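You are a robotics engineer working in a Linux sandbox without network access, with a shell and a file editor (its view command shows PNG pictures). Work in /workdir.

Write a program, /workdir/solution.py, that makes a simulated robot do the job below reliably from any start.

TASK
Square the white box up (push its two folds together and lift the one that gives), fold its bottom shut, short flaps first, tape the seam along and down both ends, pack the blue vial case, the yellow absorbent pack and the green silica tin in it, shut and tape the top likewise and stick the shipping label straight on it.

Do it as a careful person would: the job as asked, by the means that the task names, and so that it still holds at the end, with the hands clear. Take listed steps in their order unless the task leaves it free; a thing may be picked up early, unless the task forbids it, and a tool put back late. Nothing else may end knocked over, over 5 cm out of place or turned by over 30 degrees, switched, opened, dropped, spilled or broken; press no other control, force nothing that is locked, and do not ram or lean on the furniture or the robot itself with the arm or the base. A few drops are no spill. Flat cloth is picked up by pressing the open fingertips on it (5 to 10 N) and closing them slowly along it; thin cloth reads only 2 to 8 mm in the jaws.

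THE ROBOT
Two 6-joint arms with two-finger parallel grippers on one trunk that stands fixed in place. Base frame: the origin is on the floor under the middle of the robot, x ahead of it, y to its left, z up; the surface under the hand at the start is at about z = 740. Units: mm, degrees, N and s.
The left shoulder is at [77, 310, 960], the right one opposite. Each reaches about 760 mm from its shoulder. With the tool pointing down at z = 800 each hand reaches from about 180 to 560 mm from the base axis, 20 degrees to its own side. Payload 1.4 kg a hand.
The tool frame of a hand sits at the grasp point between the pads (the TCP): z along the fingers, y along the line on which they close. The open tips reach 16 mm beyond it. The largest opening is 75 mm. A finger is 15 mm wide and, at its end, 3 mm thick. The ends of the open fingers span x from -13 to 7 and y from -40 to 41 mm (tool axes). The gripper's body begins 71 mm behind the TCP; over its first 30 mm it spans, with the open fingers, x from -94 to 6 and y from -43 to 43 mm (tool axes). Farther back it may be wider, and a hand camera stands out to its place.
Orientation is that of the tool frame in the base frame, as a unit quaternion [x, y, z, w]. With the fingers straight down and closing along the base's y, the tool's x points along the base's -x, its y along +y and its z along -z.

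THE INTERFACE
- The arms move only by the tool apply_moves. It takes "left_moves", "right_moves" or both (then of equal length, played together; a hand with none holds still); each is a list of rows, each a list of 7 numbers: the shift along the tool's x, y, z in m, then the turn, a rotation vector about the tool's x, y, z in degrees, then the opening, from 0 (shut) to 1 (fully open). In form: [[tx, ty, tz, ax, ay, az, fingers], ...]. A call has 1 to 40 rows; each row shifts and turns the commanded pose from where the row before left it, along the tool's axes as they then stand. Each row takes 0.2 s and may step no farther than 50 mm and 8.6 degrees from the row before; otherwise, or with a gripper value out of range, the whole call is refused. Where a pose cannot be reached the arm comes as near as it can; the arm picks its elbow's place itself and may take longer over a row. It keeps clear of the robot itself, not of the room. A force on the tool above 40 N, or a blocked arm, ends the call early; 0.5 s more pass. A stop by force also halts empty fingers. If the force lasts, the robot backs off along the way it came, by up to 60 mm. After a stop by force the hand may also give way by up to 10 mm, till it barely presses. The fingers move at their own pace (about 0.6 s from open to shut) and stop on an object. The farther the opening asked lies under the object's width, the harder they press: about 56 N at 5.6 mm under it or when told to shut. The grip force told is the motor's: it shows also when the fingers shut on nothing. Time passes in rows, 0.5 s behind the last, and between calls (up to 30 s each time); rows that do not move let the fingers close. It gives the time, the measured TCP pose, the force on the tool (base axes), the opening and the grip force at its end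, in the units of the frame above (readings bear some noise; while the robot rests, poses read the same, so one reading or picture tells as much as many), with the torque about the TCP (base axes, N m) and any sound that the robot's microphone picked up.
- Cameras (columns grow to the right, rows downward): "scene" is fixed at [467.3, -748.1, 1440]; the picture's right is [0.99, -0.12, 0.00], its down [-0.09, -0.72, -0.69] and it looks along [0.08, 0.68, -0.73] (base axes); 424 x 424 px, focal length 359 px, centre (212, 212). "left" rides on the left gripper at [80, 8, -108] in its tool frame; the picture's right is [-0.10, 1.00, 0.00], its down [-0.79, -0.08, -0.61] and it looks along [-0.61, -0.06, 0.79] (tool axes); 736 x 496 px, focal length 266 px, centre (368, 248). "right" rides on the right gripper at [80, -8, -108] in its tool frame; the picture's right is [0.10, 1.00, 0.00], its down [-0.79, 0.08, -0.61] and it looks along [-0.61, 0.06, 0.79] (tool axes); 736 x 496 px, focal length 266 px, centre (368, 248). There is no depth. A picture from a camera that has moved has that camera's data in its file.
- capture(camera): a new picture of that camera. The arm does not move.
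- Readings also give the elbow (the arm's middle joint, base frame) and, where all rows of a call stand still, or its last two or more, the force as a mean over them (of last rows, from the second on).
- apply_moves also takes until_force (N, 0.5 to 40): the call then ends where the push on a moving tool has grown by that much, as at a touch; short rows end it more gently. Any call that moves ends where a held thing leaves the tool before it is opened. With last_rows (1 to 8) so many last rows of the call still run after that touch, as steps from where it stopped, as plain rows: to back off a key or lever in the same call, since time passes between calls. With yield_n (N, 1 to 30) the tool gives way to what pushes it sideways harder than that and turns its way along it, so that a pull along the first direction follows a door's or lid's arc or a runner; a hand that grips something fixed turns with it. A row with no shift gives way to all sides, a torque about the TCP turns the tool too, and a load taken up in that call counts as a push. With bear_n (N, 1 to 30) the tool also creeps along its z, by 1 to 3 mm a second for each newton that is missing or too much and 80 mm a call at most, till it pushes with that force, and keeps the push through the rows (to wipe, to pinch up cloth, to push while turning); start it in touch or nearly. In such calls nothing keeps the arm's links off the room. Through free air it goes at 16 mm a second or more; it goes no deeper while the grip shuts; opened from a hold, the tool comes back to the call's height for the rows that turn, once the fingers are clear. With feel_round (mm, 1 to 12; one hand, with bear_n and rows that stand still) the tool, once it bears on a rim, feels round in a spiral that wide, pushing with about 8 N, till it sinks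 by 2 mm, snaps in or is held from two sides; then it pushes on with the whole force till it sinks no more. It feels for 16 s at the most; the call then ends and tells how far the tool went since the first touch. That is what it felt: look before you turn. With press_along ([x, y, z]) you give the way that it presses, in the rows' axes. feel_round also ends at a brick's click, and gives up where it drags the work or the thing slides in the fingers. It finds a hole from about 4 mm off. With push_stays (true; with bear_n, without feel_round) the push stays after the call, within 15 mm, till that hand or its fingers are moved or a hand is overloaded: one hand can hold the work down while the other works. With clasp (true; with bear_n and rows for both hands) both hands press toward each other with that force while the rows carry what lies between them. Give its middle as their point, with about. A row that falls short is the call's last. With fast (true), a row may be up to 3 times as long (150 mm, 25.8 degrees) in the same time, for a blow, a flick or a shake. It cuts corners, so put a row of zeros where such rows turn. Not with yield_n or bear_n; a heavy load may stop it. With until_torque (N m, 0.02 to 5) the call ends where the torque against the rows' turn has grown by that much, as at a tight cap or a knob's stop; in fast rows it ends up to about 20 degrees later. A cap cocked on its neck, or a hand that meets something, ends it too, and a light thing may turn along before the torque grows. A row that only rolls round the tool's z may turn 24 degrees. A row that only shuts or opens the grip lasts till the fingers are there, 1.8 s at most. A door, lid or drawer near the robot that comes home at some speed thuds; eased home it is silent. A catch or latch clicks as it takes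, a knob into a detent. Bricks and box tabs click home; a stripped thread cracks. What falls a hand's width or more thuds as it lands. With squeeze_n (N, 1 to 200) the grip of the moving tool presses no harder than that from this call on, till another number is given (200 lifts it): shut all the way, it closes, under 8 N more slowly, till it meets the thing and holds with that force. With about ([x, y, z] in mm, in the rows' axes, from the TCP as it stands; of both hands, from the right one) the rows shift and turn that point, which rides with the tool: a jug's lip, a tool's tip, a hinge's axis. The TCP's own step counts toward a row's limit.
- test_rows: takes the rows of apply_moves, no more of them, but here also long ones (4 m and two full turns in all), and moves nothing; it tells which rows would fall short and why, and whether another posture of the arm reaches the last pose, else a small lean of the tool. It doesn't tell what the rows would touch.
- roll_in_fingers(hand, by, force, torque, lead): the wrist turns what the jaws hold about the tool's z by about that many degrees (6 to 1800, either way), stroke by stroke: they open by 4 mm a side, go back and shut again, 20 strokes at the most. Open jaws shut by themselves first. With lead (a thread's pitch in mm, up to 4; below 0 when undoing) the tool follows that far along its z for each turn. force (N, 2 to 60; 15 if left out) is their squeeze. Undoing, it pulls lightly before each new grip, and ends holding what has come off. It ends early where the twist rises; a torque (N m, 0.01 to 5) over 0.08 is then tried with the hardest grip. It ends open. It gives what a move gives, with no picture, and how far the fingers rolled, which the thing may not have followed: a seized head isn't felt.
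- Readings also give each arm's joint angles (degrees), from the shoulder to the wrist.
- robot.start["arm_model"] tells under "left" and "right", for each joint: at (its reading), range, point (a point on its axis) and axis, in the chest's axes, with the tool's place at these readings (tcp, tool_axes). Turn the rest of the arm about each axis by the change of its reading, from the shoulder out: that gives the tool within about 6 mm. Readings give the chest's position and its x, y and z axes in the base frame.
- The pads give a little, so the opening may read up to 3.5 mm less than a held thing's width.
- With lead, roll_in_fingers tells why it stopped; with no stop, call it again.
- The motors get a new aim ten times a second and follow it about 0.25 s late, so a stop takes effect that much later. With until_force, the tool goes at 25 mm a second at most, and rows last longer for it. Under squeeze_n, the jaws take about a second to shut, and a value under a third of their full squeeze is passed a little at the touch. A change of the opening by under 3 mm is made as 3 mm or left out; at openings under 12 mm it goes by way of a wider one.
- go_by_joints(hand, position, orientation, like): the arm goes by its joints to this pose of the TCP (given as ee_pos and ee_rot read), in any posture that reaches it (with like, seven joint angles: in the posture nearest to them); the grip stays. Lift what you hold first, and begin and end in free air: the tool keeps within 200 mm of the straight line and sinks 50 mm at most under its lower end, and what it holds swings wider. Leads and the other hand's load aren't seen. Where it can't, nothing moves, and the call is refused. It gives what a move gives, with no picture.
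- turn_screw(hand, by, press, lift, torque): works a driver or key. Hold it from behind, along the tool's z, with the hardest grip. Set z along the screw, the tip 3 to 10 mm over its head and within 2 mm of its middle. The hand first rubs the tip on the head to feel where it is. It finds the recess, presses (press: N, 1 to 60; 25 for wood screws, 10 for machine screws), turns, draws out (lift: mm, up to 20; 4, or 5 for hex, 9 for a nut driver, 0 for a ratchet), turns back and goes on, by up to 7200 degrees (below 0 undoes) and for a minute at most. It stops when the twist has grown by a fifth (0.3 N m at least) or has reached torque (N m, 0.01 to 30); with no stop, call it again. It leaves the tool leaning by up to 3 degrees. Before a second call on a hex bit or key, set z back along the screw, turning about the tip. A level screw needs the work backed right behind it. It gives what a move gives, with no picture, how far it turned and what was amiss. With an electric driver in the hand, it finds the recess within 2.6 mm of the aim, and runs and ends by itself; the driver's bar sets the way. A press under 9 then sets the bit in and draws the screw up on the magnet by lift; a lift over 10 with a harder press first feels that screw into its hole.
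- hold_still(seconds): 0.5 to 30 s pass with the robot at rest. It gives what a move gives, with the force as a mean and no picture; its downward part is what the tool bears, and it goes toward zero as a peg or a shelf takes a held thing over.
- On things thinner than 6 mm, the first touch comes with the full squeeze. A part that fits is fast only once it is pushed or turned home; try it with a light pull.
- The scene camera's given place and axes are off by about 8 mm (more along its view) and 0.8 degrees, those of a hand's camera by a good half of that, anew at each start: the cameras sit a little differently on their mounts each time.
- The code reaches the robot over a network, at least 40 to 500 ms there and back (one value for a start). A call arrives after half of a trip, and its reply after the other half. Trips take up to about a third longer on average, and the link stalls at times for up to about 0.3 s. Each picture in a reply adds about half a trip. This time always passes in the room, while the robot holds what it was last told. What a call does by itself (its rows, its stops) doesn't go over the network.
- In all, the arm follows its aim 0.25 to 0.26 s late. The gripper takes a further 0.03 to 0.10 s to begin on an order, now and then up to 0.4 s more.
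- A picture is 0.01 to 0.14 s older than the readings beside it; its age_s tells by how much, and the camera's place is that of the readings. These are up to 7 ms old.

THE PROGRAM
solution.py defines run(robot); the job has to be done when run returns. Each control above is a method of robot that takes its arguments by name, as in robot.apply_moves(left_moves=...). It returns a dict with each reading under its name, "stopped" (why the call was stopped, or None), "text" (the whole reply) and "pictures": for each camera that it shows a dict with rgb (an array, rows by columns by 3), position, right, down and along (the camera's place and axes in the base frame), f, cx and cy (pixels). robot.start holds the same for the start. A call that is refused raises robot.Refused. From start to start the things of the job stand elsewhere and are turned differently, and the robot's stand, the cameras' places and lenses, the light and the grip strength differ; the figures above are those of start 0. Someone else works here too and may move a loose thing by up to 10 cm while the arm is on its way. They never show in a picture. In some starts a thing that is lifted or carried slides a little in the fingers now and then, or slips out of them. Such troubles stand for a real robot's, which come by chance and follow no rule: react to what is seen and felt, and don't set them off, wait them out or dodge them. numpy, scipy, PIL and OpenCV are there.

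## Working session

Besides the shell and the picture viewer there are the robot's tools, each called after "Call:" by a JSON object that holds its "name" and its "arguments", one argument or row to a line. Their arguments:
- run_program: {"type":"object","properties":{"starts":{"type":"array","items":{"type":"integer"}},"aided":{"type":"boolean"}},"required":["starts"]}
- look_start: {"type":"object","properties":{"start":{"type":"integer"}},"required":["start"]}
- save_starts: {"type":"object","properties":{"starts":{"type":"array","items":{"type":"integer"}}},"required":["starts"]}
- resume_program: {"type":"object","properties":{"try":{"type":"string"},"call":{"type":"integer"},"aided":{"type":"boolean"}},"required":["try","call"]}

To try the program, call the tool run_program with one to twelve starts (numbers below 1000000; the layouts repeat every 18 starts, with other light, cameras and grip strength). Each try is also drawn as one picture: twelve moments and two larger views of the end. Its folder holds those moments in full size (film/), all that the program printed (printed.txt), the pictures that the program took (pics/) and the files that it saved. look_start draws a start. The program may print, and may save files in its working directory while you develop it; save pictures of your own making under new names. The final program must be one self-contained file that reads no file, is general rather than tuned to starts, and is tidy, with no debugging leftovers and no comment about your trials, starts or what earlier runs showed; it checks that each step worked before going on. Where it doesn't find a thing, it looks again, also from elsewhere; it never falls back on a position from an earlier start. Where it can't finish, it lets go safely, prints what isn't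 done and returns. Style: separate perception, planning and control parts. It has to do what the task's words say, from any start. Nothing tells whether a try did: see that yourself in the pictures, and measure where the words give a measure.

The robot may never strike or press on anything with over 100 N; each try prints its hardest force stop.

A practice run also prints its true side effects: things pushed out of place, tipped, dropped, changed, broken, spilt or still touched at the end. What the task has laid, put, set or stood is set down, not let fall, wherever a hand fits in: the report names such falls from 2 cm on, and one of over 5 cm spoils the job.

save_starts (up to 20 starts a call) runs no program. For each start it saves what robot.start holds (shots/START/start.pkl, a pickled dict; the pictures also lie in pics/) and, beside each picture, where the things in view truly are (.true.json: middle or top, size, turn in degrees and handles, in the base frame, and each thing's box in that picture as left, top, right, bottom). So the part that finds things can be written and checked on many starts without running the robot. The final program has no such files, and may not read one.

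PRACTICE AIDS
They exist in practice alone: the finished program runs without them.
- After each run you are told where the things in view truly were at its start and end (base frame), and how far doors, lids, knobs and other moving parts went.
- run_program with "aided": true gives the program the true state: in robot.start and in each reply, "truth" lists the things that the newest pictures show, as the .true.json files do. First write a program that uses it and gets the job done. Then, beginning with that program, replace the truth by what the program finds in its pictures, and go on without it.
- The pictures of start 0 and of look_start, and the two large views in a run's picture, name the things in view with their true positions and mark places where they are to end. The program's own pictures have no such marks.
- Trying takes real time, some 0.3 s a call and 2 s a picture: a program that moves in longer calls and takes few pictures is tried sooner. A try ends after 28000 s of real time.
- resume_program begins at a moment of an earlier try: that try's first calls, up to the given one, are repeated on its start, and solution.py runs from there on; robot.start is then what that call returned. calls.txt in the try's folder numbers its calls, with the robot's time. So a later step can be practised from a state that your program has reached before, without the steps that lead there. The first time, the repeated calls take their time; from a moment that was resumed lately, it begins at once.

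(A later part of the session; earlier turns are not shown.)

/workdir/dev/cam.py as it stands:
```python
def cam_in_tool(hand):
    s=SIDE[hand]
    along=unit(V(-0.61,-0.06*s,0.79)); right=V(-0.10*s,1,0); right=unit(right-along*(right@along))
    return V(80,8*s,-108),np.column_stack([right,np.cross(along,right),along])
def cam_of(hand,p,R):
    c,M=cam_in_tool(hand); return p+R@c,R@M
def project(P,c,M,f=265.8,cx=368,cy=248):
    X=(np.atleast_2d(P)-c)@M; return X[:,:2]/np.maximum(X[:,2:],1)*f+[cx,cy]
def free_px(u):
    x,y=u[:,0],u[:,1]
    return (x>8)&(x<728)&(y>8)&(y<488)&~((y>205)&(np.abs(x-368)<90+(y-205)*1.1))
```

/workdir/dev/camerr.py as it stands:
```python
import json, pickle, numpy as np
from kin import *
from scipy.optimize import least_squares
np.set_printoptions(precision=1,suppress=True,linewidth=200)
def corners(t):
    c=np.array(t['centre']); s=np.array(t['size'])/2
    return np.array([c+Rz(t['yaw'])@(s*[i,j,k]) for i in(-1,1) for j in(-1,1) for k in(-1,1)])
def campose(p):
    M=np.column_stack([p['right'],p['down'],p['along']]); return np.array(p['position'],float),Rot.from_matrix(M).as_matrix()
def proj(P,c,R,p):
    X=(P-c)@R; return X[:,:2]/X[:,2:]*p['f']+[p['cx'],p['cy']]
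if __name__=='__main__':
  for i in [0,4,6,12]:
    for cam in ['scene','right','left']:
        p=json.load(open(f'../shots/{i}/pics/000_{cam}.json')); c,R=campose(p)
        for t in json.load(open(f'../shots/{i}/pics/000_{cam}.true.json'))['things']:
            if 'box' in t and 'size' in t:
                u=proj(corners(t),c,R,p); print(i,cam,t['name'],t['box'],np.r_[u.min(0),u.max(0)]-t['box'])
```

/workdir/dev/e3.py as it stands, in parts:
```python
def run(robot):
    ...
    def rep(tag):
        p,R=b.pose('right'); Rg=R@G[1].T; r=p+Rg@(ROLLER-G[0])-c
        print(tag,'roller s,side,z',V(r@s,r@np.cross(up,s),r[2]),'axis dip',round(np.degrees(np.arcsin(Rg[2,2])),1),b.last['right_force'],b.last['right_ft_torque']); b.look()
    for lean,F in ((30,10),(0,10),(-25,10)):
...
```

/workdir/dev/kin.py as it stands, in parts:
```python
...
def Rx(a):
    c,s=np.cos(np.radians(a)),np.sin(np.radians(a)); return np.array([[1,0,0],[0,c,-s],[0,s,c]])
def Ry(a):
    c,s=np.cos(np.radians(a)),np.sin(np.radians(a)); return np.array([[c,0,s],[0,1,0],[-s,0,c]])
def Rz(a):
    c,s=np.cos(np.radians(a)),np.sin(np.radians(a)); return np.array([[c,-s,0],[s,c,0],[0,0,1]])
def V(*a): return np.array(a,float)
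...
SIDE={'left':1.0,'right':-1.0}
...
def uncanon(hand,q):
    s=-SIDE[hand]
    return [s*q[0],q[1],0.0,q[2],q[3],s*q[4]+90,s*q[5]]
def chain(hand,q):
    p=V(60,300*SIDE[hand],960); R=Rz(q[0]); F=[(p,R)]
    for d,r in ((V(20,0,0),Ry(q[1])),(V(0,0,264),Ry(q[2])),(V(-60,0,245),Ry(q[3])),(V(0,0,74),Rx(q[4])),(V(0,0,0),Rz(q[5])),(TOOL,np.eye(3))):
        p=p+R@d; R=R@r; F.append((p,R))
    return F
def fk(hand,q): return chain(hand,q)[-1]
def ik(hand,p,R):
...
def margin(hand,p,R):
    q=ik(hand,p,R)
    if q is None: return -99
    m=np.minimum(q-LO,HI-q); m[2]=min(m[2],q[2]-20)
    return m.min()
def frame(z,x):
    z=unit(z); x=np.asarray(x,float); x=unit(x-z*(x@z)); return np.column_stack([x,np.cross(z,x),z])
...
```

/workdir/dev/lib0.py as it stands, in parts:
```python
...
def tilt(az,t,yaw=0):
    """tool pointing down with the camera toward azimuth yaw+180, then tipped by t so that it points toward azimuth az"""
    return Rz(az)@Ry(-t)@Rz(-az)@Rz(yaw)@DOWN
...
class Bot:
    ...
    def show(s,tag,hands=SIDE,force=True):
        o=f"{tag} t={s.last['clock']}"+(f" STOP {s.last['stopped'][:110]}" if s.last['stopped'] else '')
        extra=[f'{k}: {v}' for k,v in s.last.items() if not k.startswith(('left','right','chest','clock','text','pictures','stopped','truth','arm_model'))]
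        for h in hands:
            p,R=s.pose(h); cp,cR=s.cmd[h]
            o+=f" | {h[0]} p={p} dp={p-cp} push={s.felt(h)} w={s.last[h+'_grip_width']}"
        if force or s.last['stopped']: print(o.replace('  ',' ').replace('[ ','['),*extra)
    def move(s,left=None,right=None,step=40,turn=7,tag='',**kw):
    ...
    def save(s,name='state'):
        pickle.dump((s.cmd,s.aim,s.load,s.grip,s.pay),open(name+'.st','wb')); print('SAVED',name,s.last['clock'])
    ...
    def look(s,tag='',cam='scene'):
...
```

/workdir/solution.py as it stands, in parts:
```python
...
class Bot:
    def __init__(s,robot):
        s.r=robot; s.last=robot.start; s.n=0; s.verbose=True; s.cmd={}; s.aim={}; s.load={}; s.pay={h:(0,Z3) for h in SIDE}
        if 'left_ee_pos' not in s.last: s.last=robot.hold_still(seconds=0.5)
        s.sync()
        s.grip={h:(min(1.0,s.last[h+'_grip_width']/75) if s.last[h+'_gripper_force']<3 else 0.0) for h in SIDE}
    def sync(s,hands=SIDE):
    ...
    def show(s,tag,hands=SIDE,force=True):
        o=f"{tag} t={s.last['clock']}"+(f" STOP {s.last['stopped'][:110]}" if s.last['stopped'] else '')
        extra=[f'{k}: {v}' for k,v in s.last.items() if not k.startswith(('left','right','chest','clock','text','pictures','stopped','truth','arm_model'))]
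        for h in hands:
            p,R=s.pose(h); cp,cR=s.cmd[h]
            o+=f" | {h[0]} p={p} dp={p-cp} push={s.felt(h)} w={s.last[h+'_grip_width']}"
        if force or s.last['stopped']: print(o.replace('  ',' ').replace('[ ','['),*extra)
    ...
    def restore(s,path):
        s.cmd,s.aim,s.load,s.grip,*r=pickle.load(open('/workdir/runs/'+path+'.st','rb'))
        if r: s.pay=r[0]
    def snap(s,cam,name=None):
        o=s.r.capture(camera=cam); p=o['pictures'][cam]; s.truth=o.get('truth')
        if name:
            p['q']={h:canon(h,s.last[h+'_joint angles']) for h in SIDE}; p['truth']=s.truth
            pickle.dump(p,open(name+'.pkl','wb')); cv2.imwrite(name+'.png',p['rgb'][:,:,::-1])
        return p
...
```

```bash
cd /workdir/dev; cat > e2.py <<'E'
def run(robot):
    b=Bot(robot)
    RL=tilt(-90,27,0); RR=tilt(15,20,0)
    T=b.look(); y=T['white box back wall']['centre'][1]+150; x=T['white box back wall']['centre'][0]
    L=V(x,y+110,754)
    def cr(a,y): return V(x,y-110-150*np.cos(np.radians(a)),743.5+150*np.sin(np.radians(a)))
    def hand(a,dy=0,out=0):
        n=V(0,-np.sin(np.radians(a)),-np.cos(np.radians(a))); t=V(0,-np.cos(np.radians(a)),np.sin(np.radians(a)))
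        return cr(a,y+dy)+V(0,-4,-3)+n*(3+out)-t*min(a,100)*0.05*(a>60)-RR[:,2]*15,RR,0
    b.verbose=False
    b.move(left=(L+V(0,18,20),RL,0),right=(hand(2)[0]+V(0,-10,25),RR,0),tag='near')
    b.move(left=(L+V(0,18,-1),RL,0),right=(hand(2)[0]+V(0,-10,2),RR,0),step=4,tag='down')
    b.move(left=(L+V(0,9,-1),RL,0),right=(hand(2)[0]+V(0,0,2),RR,0),step=3,tag='in')
    F=20
    b.move(left=(None,None,0,V(0,-F,-1)),right=(None,None,0,V(0,F,0)),tag='push'); b.show('push'); b.look()
    for a,F in ((12,16),(25,10),(45,4),(70,0),(90,0)):
        b.move(left=(None,None,0,V(0,-F,-1)),right=(*hand(a),V(0,F,0)),step=6,tag=f'a{a}')
        b.look()
    b.save()
    RL2=tilt(-90,58,0); tip=L+V(0,9,-1)+RL[:,2]*15
    b.move(left=(tip-RL[:,2]*15+V(0,-120,0),RL,0),right=hand(90,-115),step=8); b.look()
    b.move(left=(tip-RL2[:,2]*15+V(0,-120,1),RL2,0),right=hand(90,-115),step=8); b.look()
    b.move(right=[hand(a,-115) for a in range(90,116,5)],step=8); b.look()
    b.move(left=(b.cmd['left'][0]+V(0,150,40),RL2,0),step=20); b.look()
    b.save('over')
    for top in (130,150):
        b.move(right=[hand(a,-115) for a in range(115,top+1,5)],step=8); b.look('top')
        b.move(right=[hand(a,-115,3) for a in range(top,105,-5)],step=8); b.look()
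    b.move(right=[hand(a,-115,6) for a in range(105,85,-5)],step=8); b.look()
    b.move(right=[hand(a,-115,6) for a in range(85,55,-5)],step=8); b.look()
E
./mk e2.py
```

```text
(no output)
```

Call:
{"name": "resume_program", "arguments": {
  "try": "runs/008_start4",
  "call": 9,
  "aided": true
}}

```text
start 4: the program crashed; ended at 34 s after 16 calls; force stops 0; side effects: parcel right is still touched; parcel left is still touched; picture: runs/022_start4/film.png
truly, at the start (base frame, mm): white box middle [495.0, -25.0, 742.0], turned -90.0 degrees; blue vial case middle [490.0, 277.0, 759.0], turned 91.0 degrees; white box inside top [450.0, -25.0, 818.0], turned -90.0 degrees; yellow absorbent pack middle [490.0, 149.0, 755.0], turned -100.0 degrees; green silica tin middle [400.0, -365.0, 758.0], turned -90.0 degrees; shipping label middle [615.0, 240.0, 815.0], turned -90.0 degrees; white box back bottom flap middle [406.0, -175.0, 751.0], turned to 0.0 degrees (shut 90.0, open 0.0); white box right bottom flap middle [410.0, -210.0, 744.0], turned to -0.0 degrees (shut 90.0, open 0.0); white box front bottom flap middle [406.0, -25.0, 742.0], turned to 0.0 degrees (shut 90.0, open 0.0); white box left bottom flap middle [410.0, 10.0, 748.0], turned to 0.0 degrees (shut 90.0, open 0.0); white box back wall middle [495.0, -175.0, 751.0], turned to 178.0 degrees (shut 90.0, open 0.0); white box left wall middle [495.0, 10.0, 748.0], turned to 2.0 degrees (shut 90.0, open 0.0); white box right wall middle [495.0, -210.0, 744.0], turned to 2.0 degrees (shut 90.0, open 0.0); label feeder middle [641.0, 240.0, 777.0], turned -90.0 degrees; white box left top flap middle [580.0, 10.0, 748.0], turned to 0.0 degrees (shut 90.0, open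 0.0); white box back top flap middle [584.0, -175.0, 751.0], turned to 0.0 degrees (shut 90.0, open 0.0)
truly, at the end (base frame, mm): white box middle [505.0, -46.0, 743.0], turned -90.0 degrees; blue vial case middle [490.0, 277.0, 759.0], turned 91.0 degrees; white box inside top [461.0, -47.0, 819.0], turned -90.0 degrees; yellow absorbent pack middle [490.0, 149.0, 755.0], turned -100.0 degrees; green silica tin middle [400.0, -365.0, 758.0], turned -90.0 degrees; shipping label middle [615.0, 240.0, 815.0], turned -90.0 degrees; white box left wall middle [505.0, 56.0, 820.0], turned to 82.7 degrees (shut 90.0, open 0.0); white box right wall middle [506.0, -168.0, 818.0], turned to 82.6 degrees (shut 90.0, open 0.0); white box left top flap middle [590.0, 56.0, 820.0], turned to 0.0 degrees (shut 90.0, open 0.0); white box left bottom flap middle [420.0, 55.0, 820.0], turned to 0.0 degrees (shut 90.0, open 0.0); white box back wall middle [505.0, -66.0, 895.0], turned to 97.4 degrees (shut 90.0, open 0.0); white box right bottom flap middle [421.0, -169.0, 818.0], turned to -0.0 degrees (shut 90.0, open 0.0); white box right top flap middle [591.0, -168.0, 818.0], turned to -0.0 degrees (shut 90.0, open 0.0); white box back bottom flap middle [417.0, -67.0, 895.0], turned to 0.0 degrees (shut 90.0, open 0.0); white box front top flap middle [594.0, -46.0, 743.0], turned to 0.0 degrees (shut 90.0, open 0.0); white box back top flap middle [594.0, -66.0, 895.0], turned to 0.0 degrees (shut 90.0, open 0.0)
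truly, parts that move: white box back bottom flap turns from 90 (shut) to 0 (open) degrees: 0 at the start, 0 to 0 on the way, 0 at the end; white box right bottom flap turns from 90 (shut) to 0 (open) degrees: -0 at the start, -0 to -0 on the way, -0 at the end; white box front bottom flap turns from 90 (shut) to 0 (open) degrees: 0 at the start, 0 to 0 on the way, 0 at the end; white box left bottom flap turns from 90 (shut) to 0 (open) degrees: 0 at the start, 0 to 0 on the way, 0 at the end; white box back wall turns from 90 (shut) to 0 (open) degrees: 178 at the start, 97.4 to 178 on the way, 97.4 at the end; white box left wall turns from 90 (shut) to 0 (open) degrees: 2 at the start, 2 to 82.7 on the way, 82.7 at the end; white box right wall turns from 90 (shut) to 0 (open) degrees: 2 at the start, 2 to 82.6 on the way, 82.6 at the end; white box left top flap turns from 90 (shut) to 0 (open) degrees: 0 at the start, 0 to 0 on the way, 0 at the end
   [1] box [503, -51, 742] yaw -90 tilt 0; bw=178[503, -201, 751] gun [529, -446, 769] yaw 10 tilt 0; lw=2 rw=2
push t=20.4 | l p=[502.4 58.3 755.1] dp=[-0.6 -9.7 2.1] push=[0.6 -15.7  1.2] w=0.0 | r p=[497.1 -304.6 758.8] dp=[-0.9 11.7 0. ] push=[0.1 16.5 1.1] w=0.0
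   [2] box [504, -50, 742] yaw -90 tilt 0; bw=178[503, -200, 751] gun [529, -446, 769] yaw 10 tilt 0; lw=2 rw=2
   [3] box [504, -50, 748] yaw -90 tilt 3; bw=178[503, -199, 766] gun [529, -446, 769] yaw 10 tilt 0; lw=2 rw=2
   [4] box [504, -49, 758] yaw -90 tilt 8; bw=178[505, -196, 789] lw=2 rw=2
   [5] box [505, -45, 771] yaw -90 tilt 15; bw=178[506, -187, 819] lw=2 rw=2
   [6] box [505, -46, 745] yaw -90 tilt 1; bw=122[505, -122, 878] lw=58 rw=58
   [7] box [505, -46, 743] yaw -90 tilt 1; bw=97[505, -66, 895] lw=83 rw=83
SAVED state 33.2
Traceback (most recent call last):
  File "solution.py", line 175, in run
    b.move(left=(tip-RL[:,2]*15+V(0,-120,0),RL,0),right=hand(90,-115),step=8); b.look()
    ~~~~~~^^^^^^^^^^^^^^^^^^^^^^^^^^^^^^^^^^^^^^^^^^^^^^^^^^^^^^^^^^^^^^^^^^^
  File "solution.py", line 120, in move
    a,A=prev[h]; c,C=prev[h]=s.toraw(h,p0+(p-p0)*i/n,R0@Rot.from_rotvec(rv*i/n).as_matrix(),f0+(f-f0)*i/n)
                             ~~~~~~~^^^^^^^^^^^^^^^^^^^^^^^^^^^^^^^^^^^^^^^^^^^^^^^^^^^^^^^^^^^^^^^^^^^^^^
  File "solution.py", line 92, in toraw
    if q is None: raise ValueError(f'{h} unreachable {p}')
                  ^^^^^^^^^^^^^^^^^^^^^^^^^^^^^^^^^^^^^^^^
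ValueError: left unreachable [503. -44. 753.]
```

```bash
cd /workdir/dev; cat > dry.py <<'E'
# dry.py [pkl]: runs ../solution.py against a perfect follower, to catch unreachable poses
import sys,os,pickle,runpy,numpy as np,tempfile,io,contextlib,traceback
from kin import *
pic=pickle.load(open('/workdir/runs/'+sys.argv[1]+'.pkl','rb'))
class Fake:
    class Refused(Exception): pass
    def __init__(s):
        s.P={h:fk(h,pic['q'][h]) for h in SIDE}; s.t=0; s.start=s.rd()
    def rd(s):
        o={'clock':round(s.t,1),'stopped':None}
        for h,(p,R) in s.P.items():
            q=ik(h,p,R); q=np.zeros(6) if q is None else q
            o.update({h+'_ee_pos':p,h+'_ee_rot':Rot.from_matrix(R).as_quat(),h+'_grip_width':0,h+'_gripper_force':0,h+'_force':[0,0,0],h+'_ft_torque':[0,0,0],h+'_joint angles':uncanon(h,q)})
        return o
    def apply_moves(s,**k):
        for h in SIDE:
            for r in k.get(h+'_moves',[]):
                if np.linalg.norm(r[:3])>0.05 or np.linalg.norm(r[3:6])>8.6: print('ROW TOO LONG',h,r,file=sys.stderr)
                p,R=s.P[h]; s.P[h]=(p+R@np.array(r[:3])*1000,R@Rot.from_rotvec(np.radians(r[3:6])).as_matrix())
        s.t+=0.5+0.2*max(len(k.get(h+'_moves',[])) for h in SIDE); return s.rd()
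    def hold_still(s,seconds): return s.rd()
    def capture(s,camera): return {'pictures':{camera:dict(pic)},'truth':pic['truth']}
os.chdir(tempfile.mkdtemp())
try:
    with contextlib.redirect_stdout(io.StringIO() if len(sys.argv)<3 else sys.stdout): runpy.run_path('/workdir/solution.py')['run'](Fake())
    print('dry ok')
except Exception as e:
    print([f'{f.lineno}: {f.line}' for f in traceback.extract_tb(e.__traceback__) if f.name=='run' or 'solution' in f.filename][:2],repr(e))
E
cat > e2.py <<'E'
def run(robot):
    b=Bot(robot); b.restore('022_start4/state')
    RL=tilt(-90,27,0); RR=tilt(15,20,0); x=503; y=-46
    def cr(a,y): return V(x,y-110-150*np.cos(np.radians(a)),743.5+150*np.sin(np.radians(a)))
    def hand(a,dy=0,out=0):
        n=V(0,-np.sin(np.radians(a)),-np.cos(np.radians(a))); t=V(0,-np.cos(np.radians(a)),np.sin(np.radians(a)))
        return cr(a,y+dy)+V(0,-1,-3)+n*(1+out)-t*7-RR[:,2]*15+V(-35,0,0),RR,0
    b.verbose=False
    RL2=tilt(-80,58,0); tip=b.cmd['left'][0]+RL[:,2]*15; D=-85
    b.move(left=(tip-RL[:,2]*15+V(-35,D/2,0),RL,0),right=hand(88,D/2),step=8); b.look()
    b.move(left=(tip-RL2[:,2]*15+V(-35,D,1),RL2,0),right=hand(90,D),step=8); b.look()
    b.move(right=[hand(a,D) for a in range(90,116,5)],step=8); b.look()
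    b.move(left=(b.cmd['left'][0]+V(-30,150,50),RL2,0),step=20); b.look()
    b.save('over')
    for top in (130,150):
        b.move(right=[hand(a,D) for a in range(115,top+1,5)],step=8); b.look('top')
        b.move(right=[hand(a,D,3) for a in range(top,105,-5)],step=8); b.look()
    b.move(right=[hand(a,D,6) for a in range(105,85,-5)],step=8); b.look()
    b.move(right=[hand(a,D,6) for a in range(85,55,-5)],step=8); b.look()
E
./mk e2.py; python3 dry.py 022_start4/s07; tail -2 ../runs/022_start4/calls.txt
```

```text
dry ok
24 33.2 s apply_moves
25 33.4 s capture
```

Call:
{"name": "resume_program", "arguments": {
  "try": "runs/022_start4",
  "call": 24,
  "aided": true
}}

```text
start 4: the program ran to its end; ended at 63 s after 20 calls; force stops 1, the hardest at 45 N; side effects: none; picture: runs/023_start4/film.png
truly, at the start (base frame, mm): white box middle [495.0, -25.0, 742.0], turned -90.0 degrees; blue vial case middle [490.0, 277.0, 759.0], turned 91.0 degrees; white box inside top [450.0, -25.0, 818.0], turned -90.0 degrees; yellow absorbent pack middle [490.0, 149.0, 755.0], turned -100.0 degrees; green silica tin middle [400.0, -365.0, 758.0], turned -90.0 degrees; shipping label middle [615.0, 240.0, 815.0], turned -90.0 degrees; white box back bottom flap middle [406.0, -175.0, 751.0], turned to 0.0 degrees (shut 90.0, open 0.0); white box right bottom flap middle [410.0, -210.0, 744.0], turned to -0.0 degrees (shut 90.0, open 0.0); white box front bottom flap middle [406.0, -25.0, 742.0], turned to 0.0 degrees (shut 90.0, open 0.0); white box left bottom flap middle [410.0, 10.0, 748.0], turned to 0.0 degrees (shut 90.0, open 0.0); white box back wall middle [495.0, -175.0, 751.0], turned to 178.0 degrees (shut 90.0, open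 0.0); white box left wall middle [495.0, 10.0, 748.0], turned to 2.0 degrees (shut 90.0, open 0.0); white box right wall middle [495.0, -210.0, 744.0], turned to 2.0 degrees (shut 90.0, open 0.0); label feeder middle [641.0, 240.0, 777.0], turned -90.0 degrees; white box left top flap middle [580.0, 10.0, 748.0], turned to 0.0 degrees (shut 90.0, open 0.0); white box back top flap middle [584.0, -175.0, 751.0], turned to 0.0 degrees (shut 90.0, open 0.0)
truly, at the end (base frame, mm): white box middle [489.0, -46.0, 742.0], turned -97.0 degrees; blue vial case middle [490.0, 277.0, 759.0], turned 91.0 degrees; white box inside top [445.0, -40.0, 818.0], turned -97.0 degrees; yellow absorbent pack middle [481.0, 178.0, 755.0], turned -95.0 degrees; green silica tin middle [400.0, -365.0, 758.0], turned -90.0 degrees; shipping label middle [615.0, 240.0, 815.0], turned -90.0 degrees; white box right wall middle [466.0, -222.0, 776.0], turned to 27.0 degrees (shut 90.0, open 0.0); white box back wall middle [472.0, -178.0, 814.0], turned to 153.0 degrees (shut 90.0, open 0.0); white box right top flap middle [550.0, -233.0, 776.0], turned to -0.0 degrees (shut 90.0, open 0.0); white box right bottom flap middle [382.0, -211.0, 776.0], turned to -0.0 degrees (shut 90.0, open 0.0); label feeder middle [641.0, 240.0, 777.0], turned -90.0 degrees; white box back top flap middle [560.0, -190.0, 814.0], turned to 0.0 degrees (shut 90.0, open 0.0); white box back bottom flap middle [384.0, -167.0, 814.0], turned to 0.0 degrees (shut 90.0, open 0.0); red tape gun middle [529.0, -446.0, 769.0], turned 10.0 degrees; white box left bottom flap middle [411.0, 9.0, 780.0], turned to 0.0 degrees (shut 90.0, open 0.0); white box left wall middle [495.0, -2.0, 780.0], turned to 27.0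 degrees (shut 90.0, open 0.0)
truly, parts that move: white box back bottom flap turns from 90 (shut) to 0 (open) degrees: 0 at the start, 0 to 0 on the way, 0 at the end; white box right bottom flap turns from 90 (shut) to 0 (open) degrees: -0 at the start, -0 to -0 on the way, -0 at the end; white box front bottom flap turns from 90 (shut) to 0 (open) degrees: 0 at the start, 0 to 0.4 on the way, 0.4 at the end; white box left bottom flap turns from 90 (shut) to 0 (open) degrees: 0 at the start, 0 to 0 on the way, 0 at the end; white box back wall turns from 90 (shut) to 0 (open) degrees: 178 at the start, 97.4 to 178 on the way, 153 at the end; white box left wall turns from 90 (shut) to 0 (open) degrees: 2 at the start, 2 to 82.6 on the way, 27 at the end; white box right wall turns from 90 (shut) to 0 (open) degrees: 2 at the start, 2 to 82.6 on the way, 27 at the end; white box left top flap turns from 90 (shut) to 0 (open) degrees: 0 at the start, 0 to 0 on the way, 0 at the end
   [1] box [489, -46, 742] yaw -98 tilt 0; bw=111[482, -101, 885] lw=69 rw=69
 t=36.7 STOP stopped in row 3 (left hand): the force on the tool passed its limit at 45 N (the readings are from after the | l p=[501.6 68.1 754.2] dp=[35.9 79.4 5.6] push=[24.6 -110.8 -124.9] w=0.0 | r p=[462.1 -216.5 896.1] dp=[-0.9 27.8 -1.5] push=[-0.2 -1.3 6.2] w=0.0 stops so far: 1, the hardest at 45 N
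   [2] box [489, -46, 742] yaw -97 tilt 0; bw=153[472, -178, 814] lw=27 rw=27
   [3] box [489, -46, 742] yaw -97 tilt 0; bw=153[472, -178, 814] lw=27 rw=27
   [4] box [489, -46, 742] yaw -97 tilt 0; bw=153[472, -178, 814] lw=27 rw=27
SAVED over 43.1
   [5top] box [489, -46, 742] yaw -97 tilt 0; bw=153[472, -178, 814] lw=27 rw=27
   [6] box [489, -46, 742] yaw -97 tilt 0; bw=153[472, -178, 814] lw=27 rw=27
   [7top] box [489, -46, 742] yaw -97 tilt 0; bw=153[472, -178, 814] lw=27 rw=27
   [8] box [489, -46, 742] yaw -97 tilt 0; bw=153[472, -178, 814] lw=27 rw=27
   [9] box [489, -46, 742] yaw -97 tilt 0; bw=153[472, -178, 814] gun [529, -446, 769] yaw 10 tilt 0; lw=27 rw=27
   [10] box [489, -46, 742] yaw -97 tilt 0; bw=153[472, -178, 814] gun [529, -446, 769] yaw 10 tilt 0; lw=27 rw=27
```

```bash
cd /workdir/dev; python3 - <<'E'
s=open('e2.py').read()
s=s.replace("tip=b.cmd['left'][0]+RL[:,2]*15; D=-85","b.move(left=(b.cmd['left'][0]+V(0,0,9),RL,0),step=3); tip=b.cmd['left'][0]+RL[:,2]*15; D=-85")
s=s.replace("V(-35,D/2,0)","V(0,D/2,0)").replace("V(-35,D,1)","V(0,D,1)").replace("+V(-35,0,0),RR,0","+V(0,0,0),RR,0").replace("D=-85","D=-75")
open('e2.py','w').write(s)
E
./mk e2.py; python3 dry.py 022_start4/s07
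```

```text
dry ok
```

Call:
{"name": "resume_program", "arguments": {
  "try": "runs/022_start4",
  "call": 24,
  "aided": true
}}

```text
start 4: the program ran to its end; ended at 64 s after 21 calls; force stops 1, the hardest at 40 N; side effects: none; picture: runs/024_start4/film.png
truly, at the start (base frame, mm): white box middle [495.0, -25.0, 742.0], turned -90.0 degrees; blue vial case middle [490.0, 277.0, 759.0], turned 91.0 degrees; white box inside top [450.0, -25.0, 818.0], turned -90.0 degrees; yellow absorbent pack middle [490.0, 149.0, 755.0], turned -100.0 degrees; green silica tin middle [400.0, -365.0, 758.0], turned -90.0 degrees; shipping label middle [615.0, 240.0, 815.0], turned -90.0 degrees; white box back bottom flap middle [406.0, -175.0, 751.0], turned to 0.0 degrees (shut 90.0, open 0.0); white box right bottom flap middle [410.0, -210.0, 744.0], turned to -0.0 degrees (shut 90.0, open 0.0); white box front bottom flap middle [406.0, -25.0, 742.0], turned to 0.0 degrees (shut 90.0, open 0.0); white box left bottom flap middle [410.0, 10.0, 748.0], turned to 0.0 degrees (shut 90.0, open 0.0); white box back wall middle [495.0, -175.0, 751.0], turned to 178.0 degrees (shut 90.0, open 0.0); white box left wall middle [495.0, 10.0, 748.0], turned to 2.0 degrees (shut 90.0, open 0.0); white box right wall middle [495.0, -210.0, 744.0], turned to 2.0 degrees (shut 90.0, open 0.0); label feeder middle [641.0, 240.0, 777.0], turned -90.0 degrees; white box left top flap middle [580.0, 10.0, 748.0], turned to 0.0 degrees (shut 90.0, open 0.0); white box back top flap middle [584.0, -175.0, 751.0], turned to 0.0 degrees (shut 90.0, open 0.0)
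truly, at the end (base frame, mm): white box middle [514.0, -6.0, 742.0], turned -95.0 degrees; white box inside top [470.0, -2.0, 818.0], turned -95.0 degrees; yellow absorbent pack middle [487.0, 161.0, 755.0], turned -99.0 degrees; green silica tin middle [400.0, -365.0, 758.0], turned -90.0 degrees; shipping label middle [622.0, 268.0, 815.0], turned -123.0 degrees; white box left bottom flap middle [436.0, 86.0, 815.0], turned to 0.0 degrees (shut 90.0, open 0.0); white box left wall middle [521.0, 79.0, 815.0], turned to 69.5 degrees (shut 90.0, open 0.0); white box left top flap middle [606.0, 73.0, 815.0], turned to 0.0 degrees (shut 90.0, open 0.0); white box right wall middle [503.0, -144.0, 813.0], turned to 69.5 degrees (shut 90.0, open 0.0); label feeder middle [641.0, 240.0, 777.0], turned -91.0 degrees; red tape gun middle [529.0, -446.0, 769.0], turned 10.0 degrees; white box right top flap middle [588.0, -150.0, 813.0], turned to -0.0 degrees (shut 90.0, open 0.0); white box right bottom flap middle [419.0, -137.0, 813.0], turned to -0.0 degrees (shut 90.0, open 0.0); white box front bottom flap middle [426.0, 1.0, 742.0], turned to 0.0 degrees (shut 90.0, open 0.0); white box back wall middle [510.0, -58.0, 886.0], turned to 110.5 degrees (shut 90.0, open 0.0); white box back bottom flap middle [421.0, -51.0, 886.0], turned to 0.0 degrees (shut 90.0, open 0.0)
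truly, parts that move: white box back bottom flap turns from 90 (shut) to 0 (open) degrees: 0 at the start, 0 to 0 on the way, 0 at the end; white box right bottom flap turns from 90 (shut) to 0 (open) degrees: -0 at the start, -0 to -0 on the way, -0 at the end; white box front bottom flap turns from 90 (shut) to 0 (open) degrees: 0 at the start, 0 to 0 on the way, 0 at the end; white box left bottom flap turns from 90 (shut) to 0 (open) degrees: 0 at the start, 0 to 0 on the way, 0 at the end; white box back wall turns from 90 (shut) to 0 (open) degrees: 178 at the start, 51.4 to 178 on the way, 110.5 at the end; white box left wall turns from 90 (shut) to 0 (open) degrees: 2 at the start, 2 to 128.6 on the way, 69.5 at the end; white box right wall turns from 90 (shut) to 0 (open) degrees: 2 at the start, 2 to 128.6 on the way, 69.5 at the end; white box left top flap turns from 90 (shut) to 0 (open) degrees: 0 at the start, 0 to 0 on the way, 0 at the end
   [1] box [507, -68, 742] yaw -87 tilt 0; bw=102[508, -99, 892] lw=78 rw=78
 t=38.1 STOP stopped in row 5 (left hand): the force on the tool passed its limit at 40 N (the readings are from after the | l p=[504.4 37.3 752.3] dp=[3.7 38.6 -5.3] push=[16.1 -69. -33.8] w=0.0 | r p=[505.3 -233.5 899.4] dp=[7.3 0.8 1.9] push=[-0.5 2.9 -0.7] w=0.0 stops so far: 1, the hardest at 40 N
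   [2] box [509, -80, 742] yaw -89 tilt 0; bw=107[510, -124, 889] lw=73 rw=73
   [3] box [509, -80, 743] yaw -89 tilt 1; bw=74[508, -40, 891] lw=106 rw=106
   [4] box [509, -80, 742] yaw -89 tilt 0; bw=74[508, -38, 889] lw=106 rw=106
SAVED over 43.9
   [5top] box [512, -101, 742] yaw -89 tilt 0; bw=51[510, -7, 863] lw=129 rw=129
   [6] box [511, -89, 742] yaw -89 tilt 0; bw=82[511, -67, 894] lw=98 rw=98
   [7top] box [514, -24, 742] yaw -93 tilt 0; bw=69[516, 30, 886] lw=111 rw=111
   [8] box [514, -6, 742] yaw -95 tilt 0; bw=110[510, -58, 886] lw=70 rw=70
   [9] box [514, -6, 742] yaw -95 tilt 0; bw=110[510, -58, 886] lw=70 rw=70
   [10] box [514, -6, 742] yaw -95 tilt 0; bw=110[510, -58, 886] gun [529, -446, 769] yaw 10 tilt 0; lw=70 rw=70
```

```bash
cd /workdir/dev; cat > geo.py <<'E'
from scipy.spatial import cKDTree
def _line(a,b,step=9):
    a,b=np.asarray(a,float),np.asarray(b,float); return np.linspace(a,b,int(np.linalg.norm(b-a)/step)+2)
def _finger():
    rings=[V((-12,0,16),(6,0,16),(6,3,16),(-12,3,16)),V((-33,0,-19),(6,0,-19),(6,10,-19),(-30,8,-19)),V((-55,0,-45),(6,0,-45),(6,19,-45),(-50,17,-45)),V((-94,0,-68),(6,0,-68),(6,27,-68),(-94,27,-68))]
    P=[]
    for a,b in zip(rings,rings[1:]):
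        for t in np.linspace(0,1,4):
            r=a+(b-a)*t; P+=[_line(r[i],r[(i+1)%4],14) for i in range(4)]
    return np.unique(np.vstack(P).round(1),axis=0)
FINGER=_finger()
PALM=np.array([(x,y,z) for x in np.linspace(-88,0,7) for y in np.linspace(-39,39,6) for z in (-77,-95)])
def arm_shape(hand,q,opening):
    """spheres that fill the arm: centres, radii and part numbers (0 tips, 1 fingers, 2 palm, 3 camera, 4 wrist, 5 arm)"""
    F=chain(hand,q); p,R=F[-1]; s=SIDE[hand]; f=FINGER+V(0,opening*37.5,0); f=np.vstack([f,f*V(1,-1,1)])
    parts=[(f[f[:,2]>-3],0,0),(f[f[:,2]<=-3],0,1),(PALM,7,2),(_line((-10,0,-112),(80,8*s,-108)),6,3),(V((82,8*s,-110)),17,3),(_line((-44,0,-125),(-44,0,-166),14),35,4)]
    parts=[(p+P@R.T,r,k) for P,r,k in parts]
    (sh,_),(el,Re),(wp,Rp),(wy,Ry_)=F[1],F[2],F[3],F[4]
    parts+=[(_line(wy-Ry_[:,0]*45,wy+Ry_[:,0]*20,20),36,4),(_line(wp,wy,25),36,4),(_line(wp-Rp[:,1]*20,wp+Rp[:,1]*20,20),38,5),(_line(el+Re@V(-60,0,30),wp,25),36,5),(_line(sh,el,30),48,5)]
    return np.vstack([P for P,r,k in parts]),np.concatenate([np.full(len(P),float(r)) for P,r,k in parts]),np.concatenate([np.full(len(P),k) for P,r,k in parts])
def block(c,size,R=np.eye(3)): return np.asarray(c,float),np.asarray(size,float)/2,R
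def gap(P,r,B):
    d=np.abs((P-B[0])@B[2])-B[1]
    return np.linalg.norm(np.maximum(d,0),axis=1)+np.minimum(d.max(1),0)-r
def between(A,B):
    d=np.linalg.norm(A[0][:,None]-B[0][None],axis=2)-A[1][:,None]-B[1][None]; i,j=np.unravel_index(d.argmin(),d.shape); return d[i,j],A[2][i],B[2][j]
GUNPTS=[(_line((-145,-18,0),(-28,-18,0),12),15),(np.array([(38.5+40*np.cos(a),10+40*np.sin(a),w) for a in np.arange(0,6.28,0.35) for w in (-15,0,13)]),15),(_line((143.5,-50,-17),(143.5,-50,15)),12),(_line((127,-25,-22),(127,-25,20)),5),(_line((70,-20,-25),(135,-45,-25)),6)]
def gun_shape(o,R):
    return o+np.vstack([P for P,r in GUNPTS])@R.T,np.concatenate([np.full(len(P),float(r)) for P,r in GUNPTS]),np.concatenate([np.full(len(P),6+k) for k,(P,r) in enumerate(GUNPTS)])
def carton(c,R,a=90,bottom=(0,0),top=(0,0)):
    """blocks of a box whose frame has x along its length, y across and z from bottom to top; flap angles are (short, long)"""
    out={}; d=V(-np.cos(np.radians(a)),np.sin(np.radians(a)),0); e=V(1,0,0)
    for name,mid,along,half,h,k in (('front',-d*75,e,110,51,1),('back',d*75,-e,110,51,1),('right',e*110,d,75,47,0),('left',-e*110,-d,75,47,0)):
        n=np.cross(V(0,0,1),along); M=np.column_stack([along,n,V(0,0,1)])
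        out[name]=block(c+R@mid,(2*half,4,2*h),R@M)
        for end,s,ang in (('b',-1,bottom[k]),('t',1,top[k])):
            M2=M@Rx(-s*ang); out[name+end]=block(c+R@(mid+V(0,0,s*h)+M2[:,2]*s*37.5),(2*half-6,4,75),R@M2)
    return out
E
cat > view.py <<'E'
import cv2
def draw(shapes,blocks,name='a',centre=(450,0,900),sc=0.62):
    views=[(V(0,-1,0),V(-1,0,0)),(V(0,-1,0),V(0,0,-1)),(V(1,0,0),V(0,0,-1))]; ims=[]
    for ex,ey in views:
        im=np.full((440,520 if ex[0]==0 else 420,3),255,np.uint8); px=lambda P:(np.c_[(P-V(*centre))@ex,(P-V(*centre))@ey]*sc+[im.shape[1]/2,220]).astype(int)
        for (P,r,k),col in zip(shapes,((200,120,60),(60,160,60),(0,120,255),(150,0,150))*4):
            for u,rr in zip(px(P),r): cv2.circle(im,tuple(map(int,u)),max(1,int(rr*sc)),col,1)
        for n,(c,h,R) in blocks.items():
            C=np.array([c+R@(h*[i,j,k]) for i in(-1,1) for j in(-1,1) for k in(-1,1)]); u=px(C)
            for i in range(8):
                for b in (1,2,4):
                    if not i&b: cv2.line(im,tuple(map(int,u[i])),tuple(map(int,u[i|b])),(0,0,0),1)
        cv2.rectangle(im,(0,0),(im.shape[1]-1,439),(128,128,128)); ims.append(im)
    im=np.hstack(ims)
    if name: cv2.imwrite(f'/workdir/v/{name}.png',im)
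    return im
E
cat > t.py <<'E'
from kin import *
exec(open('cam.py').read()); exec(open('geo.py').read()); exec(open('view.py').read())
import pickle
OFF={'left':V(0.4,0.68,-0.7,1.25,0.5,-4.24),'right':V(0.3,-0.23,0.88,-1.73,0.71,2.89)}
from camerr import campose
ims=[]
for f in ('019_start4/s01','020_start4/s05'):
    p=pickle.load(open(f'../runs/{f}.pkl','rb')); im=cv2.resize(p['rgb'][:,:,::-1],None,fx=1.7,fy=1.7,interpolation=cv2.INTER_CUBIC); c,M=campose(p)
    for h in SIDE:
        P,r,k=arm_shape(h,p['q'][h]+OFF[h],0.3); u=project(P,c,M,p['f'],p['cx'],p['cy'])*1.7; d=(P-c)@M[:,2]
        for a,rr in zip(u,r*p['f']/d*1.7): cv2.circle(im,tuple(map(int,a)),max(0,int(rr)),(0,255,0),1)
    ims.append(im)
cv2.imwrite('../v/a.png',np.hstack(ims)); print(len(P))
E
python3 t.py
```

```text
370
```

View /workdir/v/a.png

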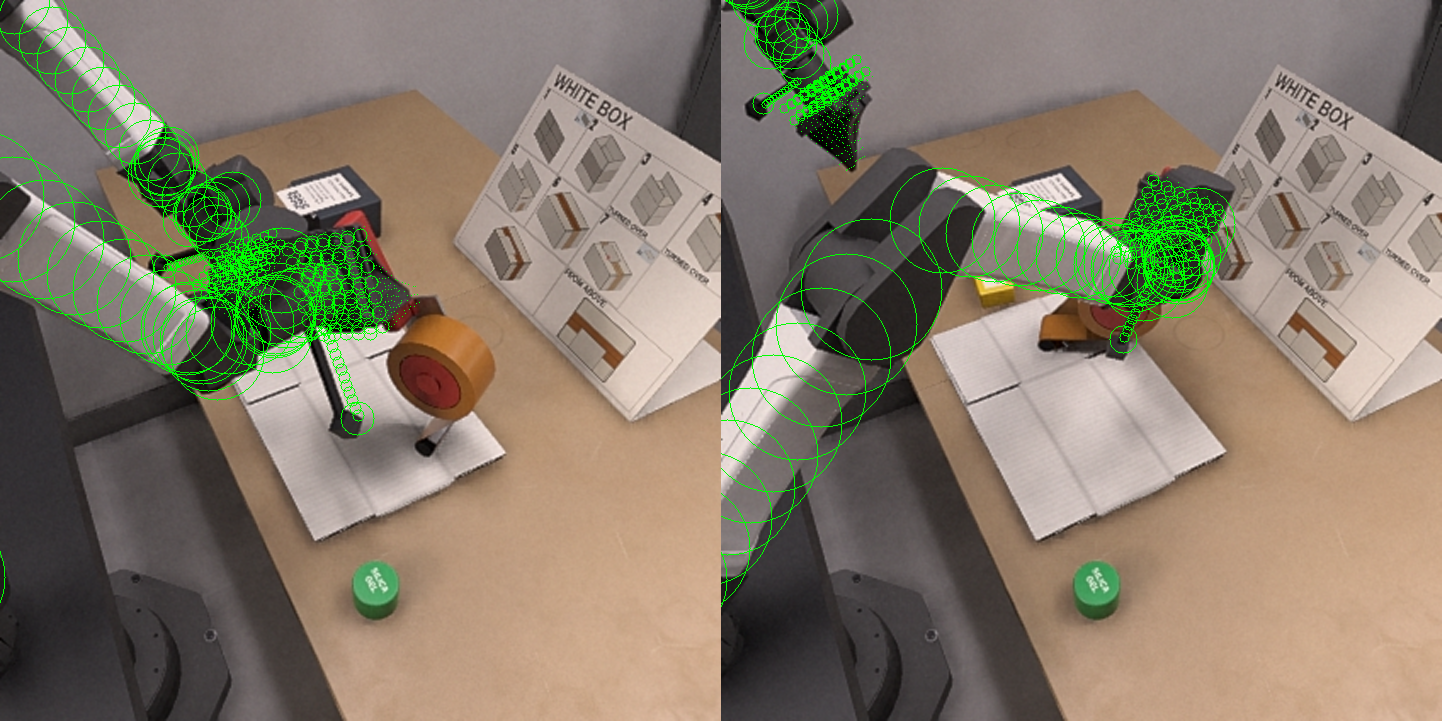

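```bash
cd /workdir/dev; cat > search2.py <<'E'
from kin import *
def clasp(hand,c,yaw,psi,beta,half=113):
    """psi: direction of the fin (-x tool) about the clasp axis, 0 up, 90 away from the robot; beta>0 tips the tool toward its camera side"""
    s=SIDE[hand]; n=V(0,-s,0); fin=Ry(psi)@V(0,0,1); z=n*np.cos(np.radians(beta))-fin*np.sin(np.radians(beta))
    R=Rz(yaw)@frame(z,-fin); tip=V(6 if beta<0 else -12,0,16)*[abs(beta)>3,1,1]
    return c-Rz(yaw)@n*half-R@tip,R
if __name__=='__main__':
  for c,yaw in ((V(450,0,930),0),(V(500,0,930),0),(V(400,0,930),0),(V(480,0,820),0),(V(480,0,866),0),(V(480,-90,820),0),(V(480,-90,820),-12),(V(480,90,820),0)):
    print(c,yaw)
    for hand in (('right',) if c[1]==0 else SIDE):
        o=''
        for psi in range(-180,180,30):
            m,b=max((min(margin(hand,*clasp(hand,c,yaw,psi,b)),15)-abs(b)*0.01,b) for b in range(-35,36,5)); o+=f' {psi}:{m:.0f}/{b}'
        print('  ',hand[0],o)
E
python3 search2.py
```

```text
[450.   0. 930.] 0
   r  -180:15/-20 -150:13/-15 -120:-2/0 -90:4/5 -60:15/15 -30:15/20 0:15/20 30:7/15 60:-1/0 90:12/-15 120:15/-20 150:15/-20
[500.   0. 930.] 0
   r  -180:15/-20 -150:8/-10 -120:-2/0 -90:10/10 -60:15/15 -30:15/20 0:15/20 30:3/5 60:-1/0 90:15/-20 120:15/-20 150:15/-20
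[400.   0. 930.] 0
   r  -180:15/-20 -150:15/-20 -120:2/-5 -90:-4/0 -60:15/15 -30:15/15 0:15/20 30:13/20 60:-1/0 90:6/-10 120:15/-20 150:15/-20
[480.   0. 820.] 0
   r  -180:15/-20 -150:15/-20 -120:-2/-5 -90:-6/0 -60:15/15 -30:15/20 0:15/20 30:13/20 60:-1/0 90:7/-10 120:15/-20 150:15/-20
[480.   0. 866.] 0
   r  -180:15/-20 -150:14/-20 -120:-2/0 -90:-1/0 -60:15/15 -30:15/20 0:15/20 30:10/15 60:-1/0 90:8/-15 120:15/-20 150:15/-20
[480. -90. 820.] 0
   l  -180:5/-35 -150:6/-35 -120:-2/-25 -90:0/-10 -60:15/20 -30:15/5 0:15/10 30:15/20 60:10/0 90:12/-5 120:15/-20 150:10/-35
   r  -180:15/-20 -150:-6/-30 -120:-29/-10 -90:-12/15 -60:15/30 -30:15/35 0:15/30 30:-17/30 60:-51/-30 90:2/-20 120:15/-30 150:15/-20
[480. -90. 820.] -12
   l  -180:15/-20 -150:-2/-5 -120:-20/5 -90:5/10 -60:15/20 -30:15/20 0:15/20 30:-31/-5 60:-5/-5 90:15/-20 120:15/-20 150:15/-20
   r  -180:15/-20 -150:15/-20 -120:4/-5 -90:-18/0 -60:15/15 -30:15/20 0:15/20 30:15/20 60:-10/5 90:-1/-5 120:15/-20 150:15/-20
[480.  90. 820.] 0
   l  -180:15/-20 -150:-6/-30 -120:-29/-10 -90:-12/15 -60:15/30 -30:15/35 0:15/30 30:-17/30 60:-51/-30 90:2/-20 120:15/-30 150:15/-20
   r  -180:5/-35 -150:6/-35 -120:-2/-25 -90:0/-10 -60:15/20 -30:15/5 0:15/10 30:15/20 60:10/0 90:12/-5 120:15/-20 150:10/-35
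```

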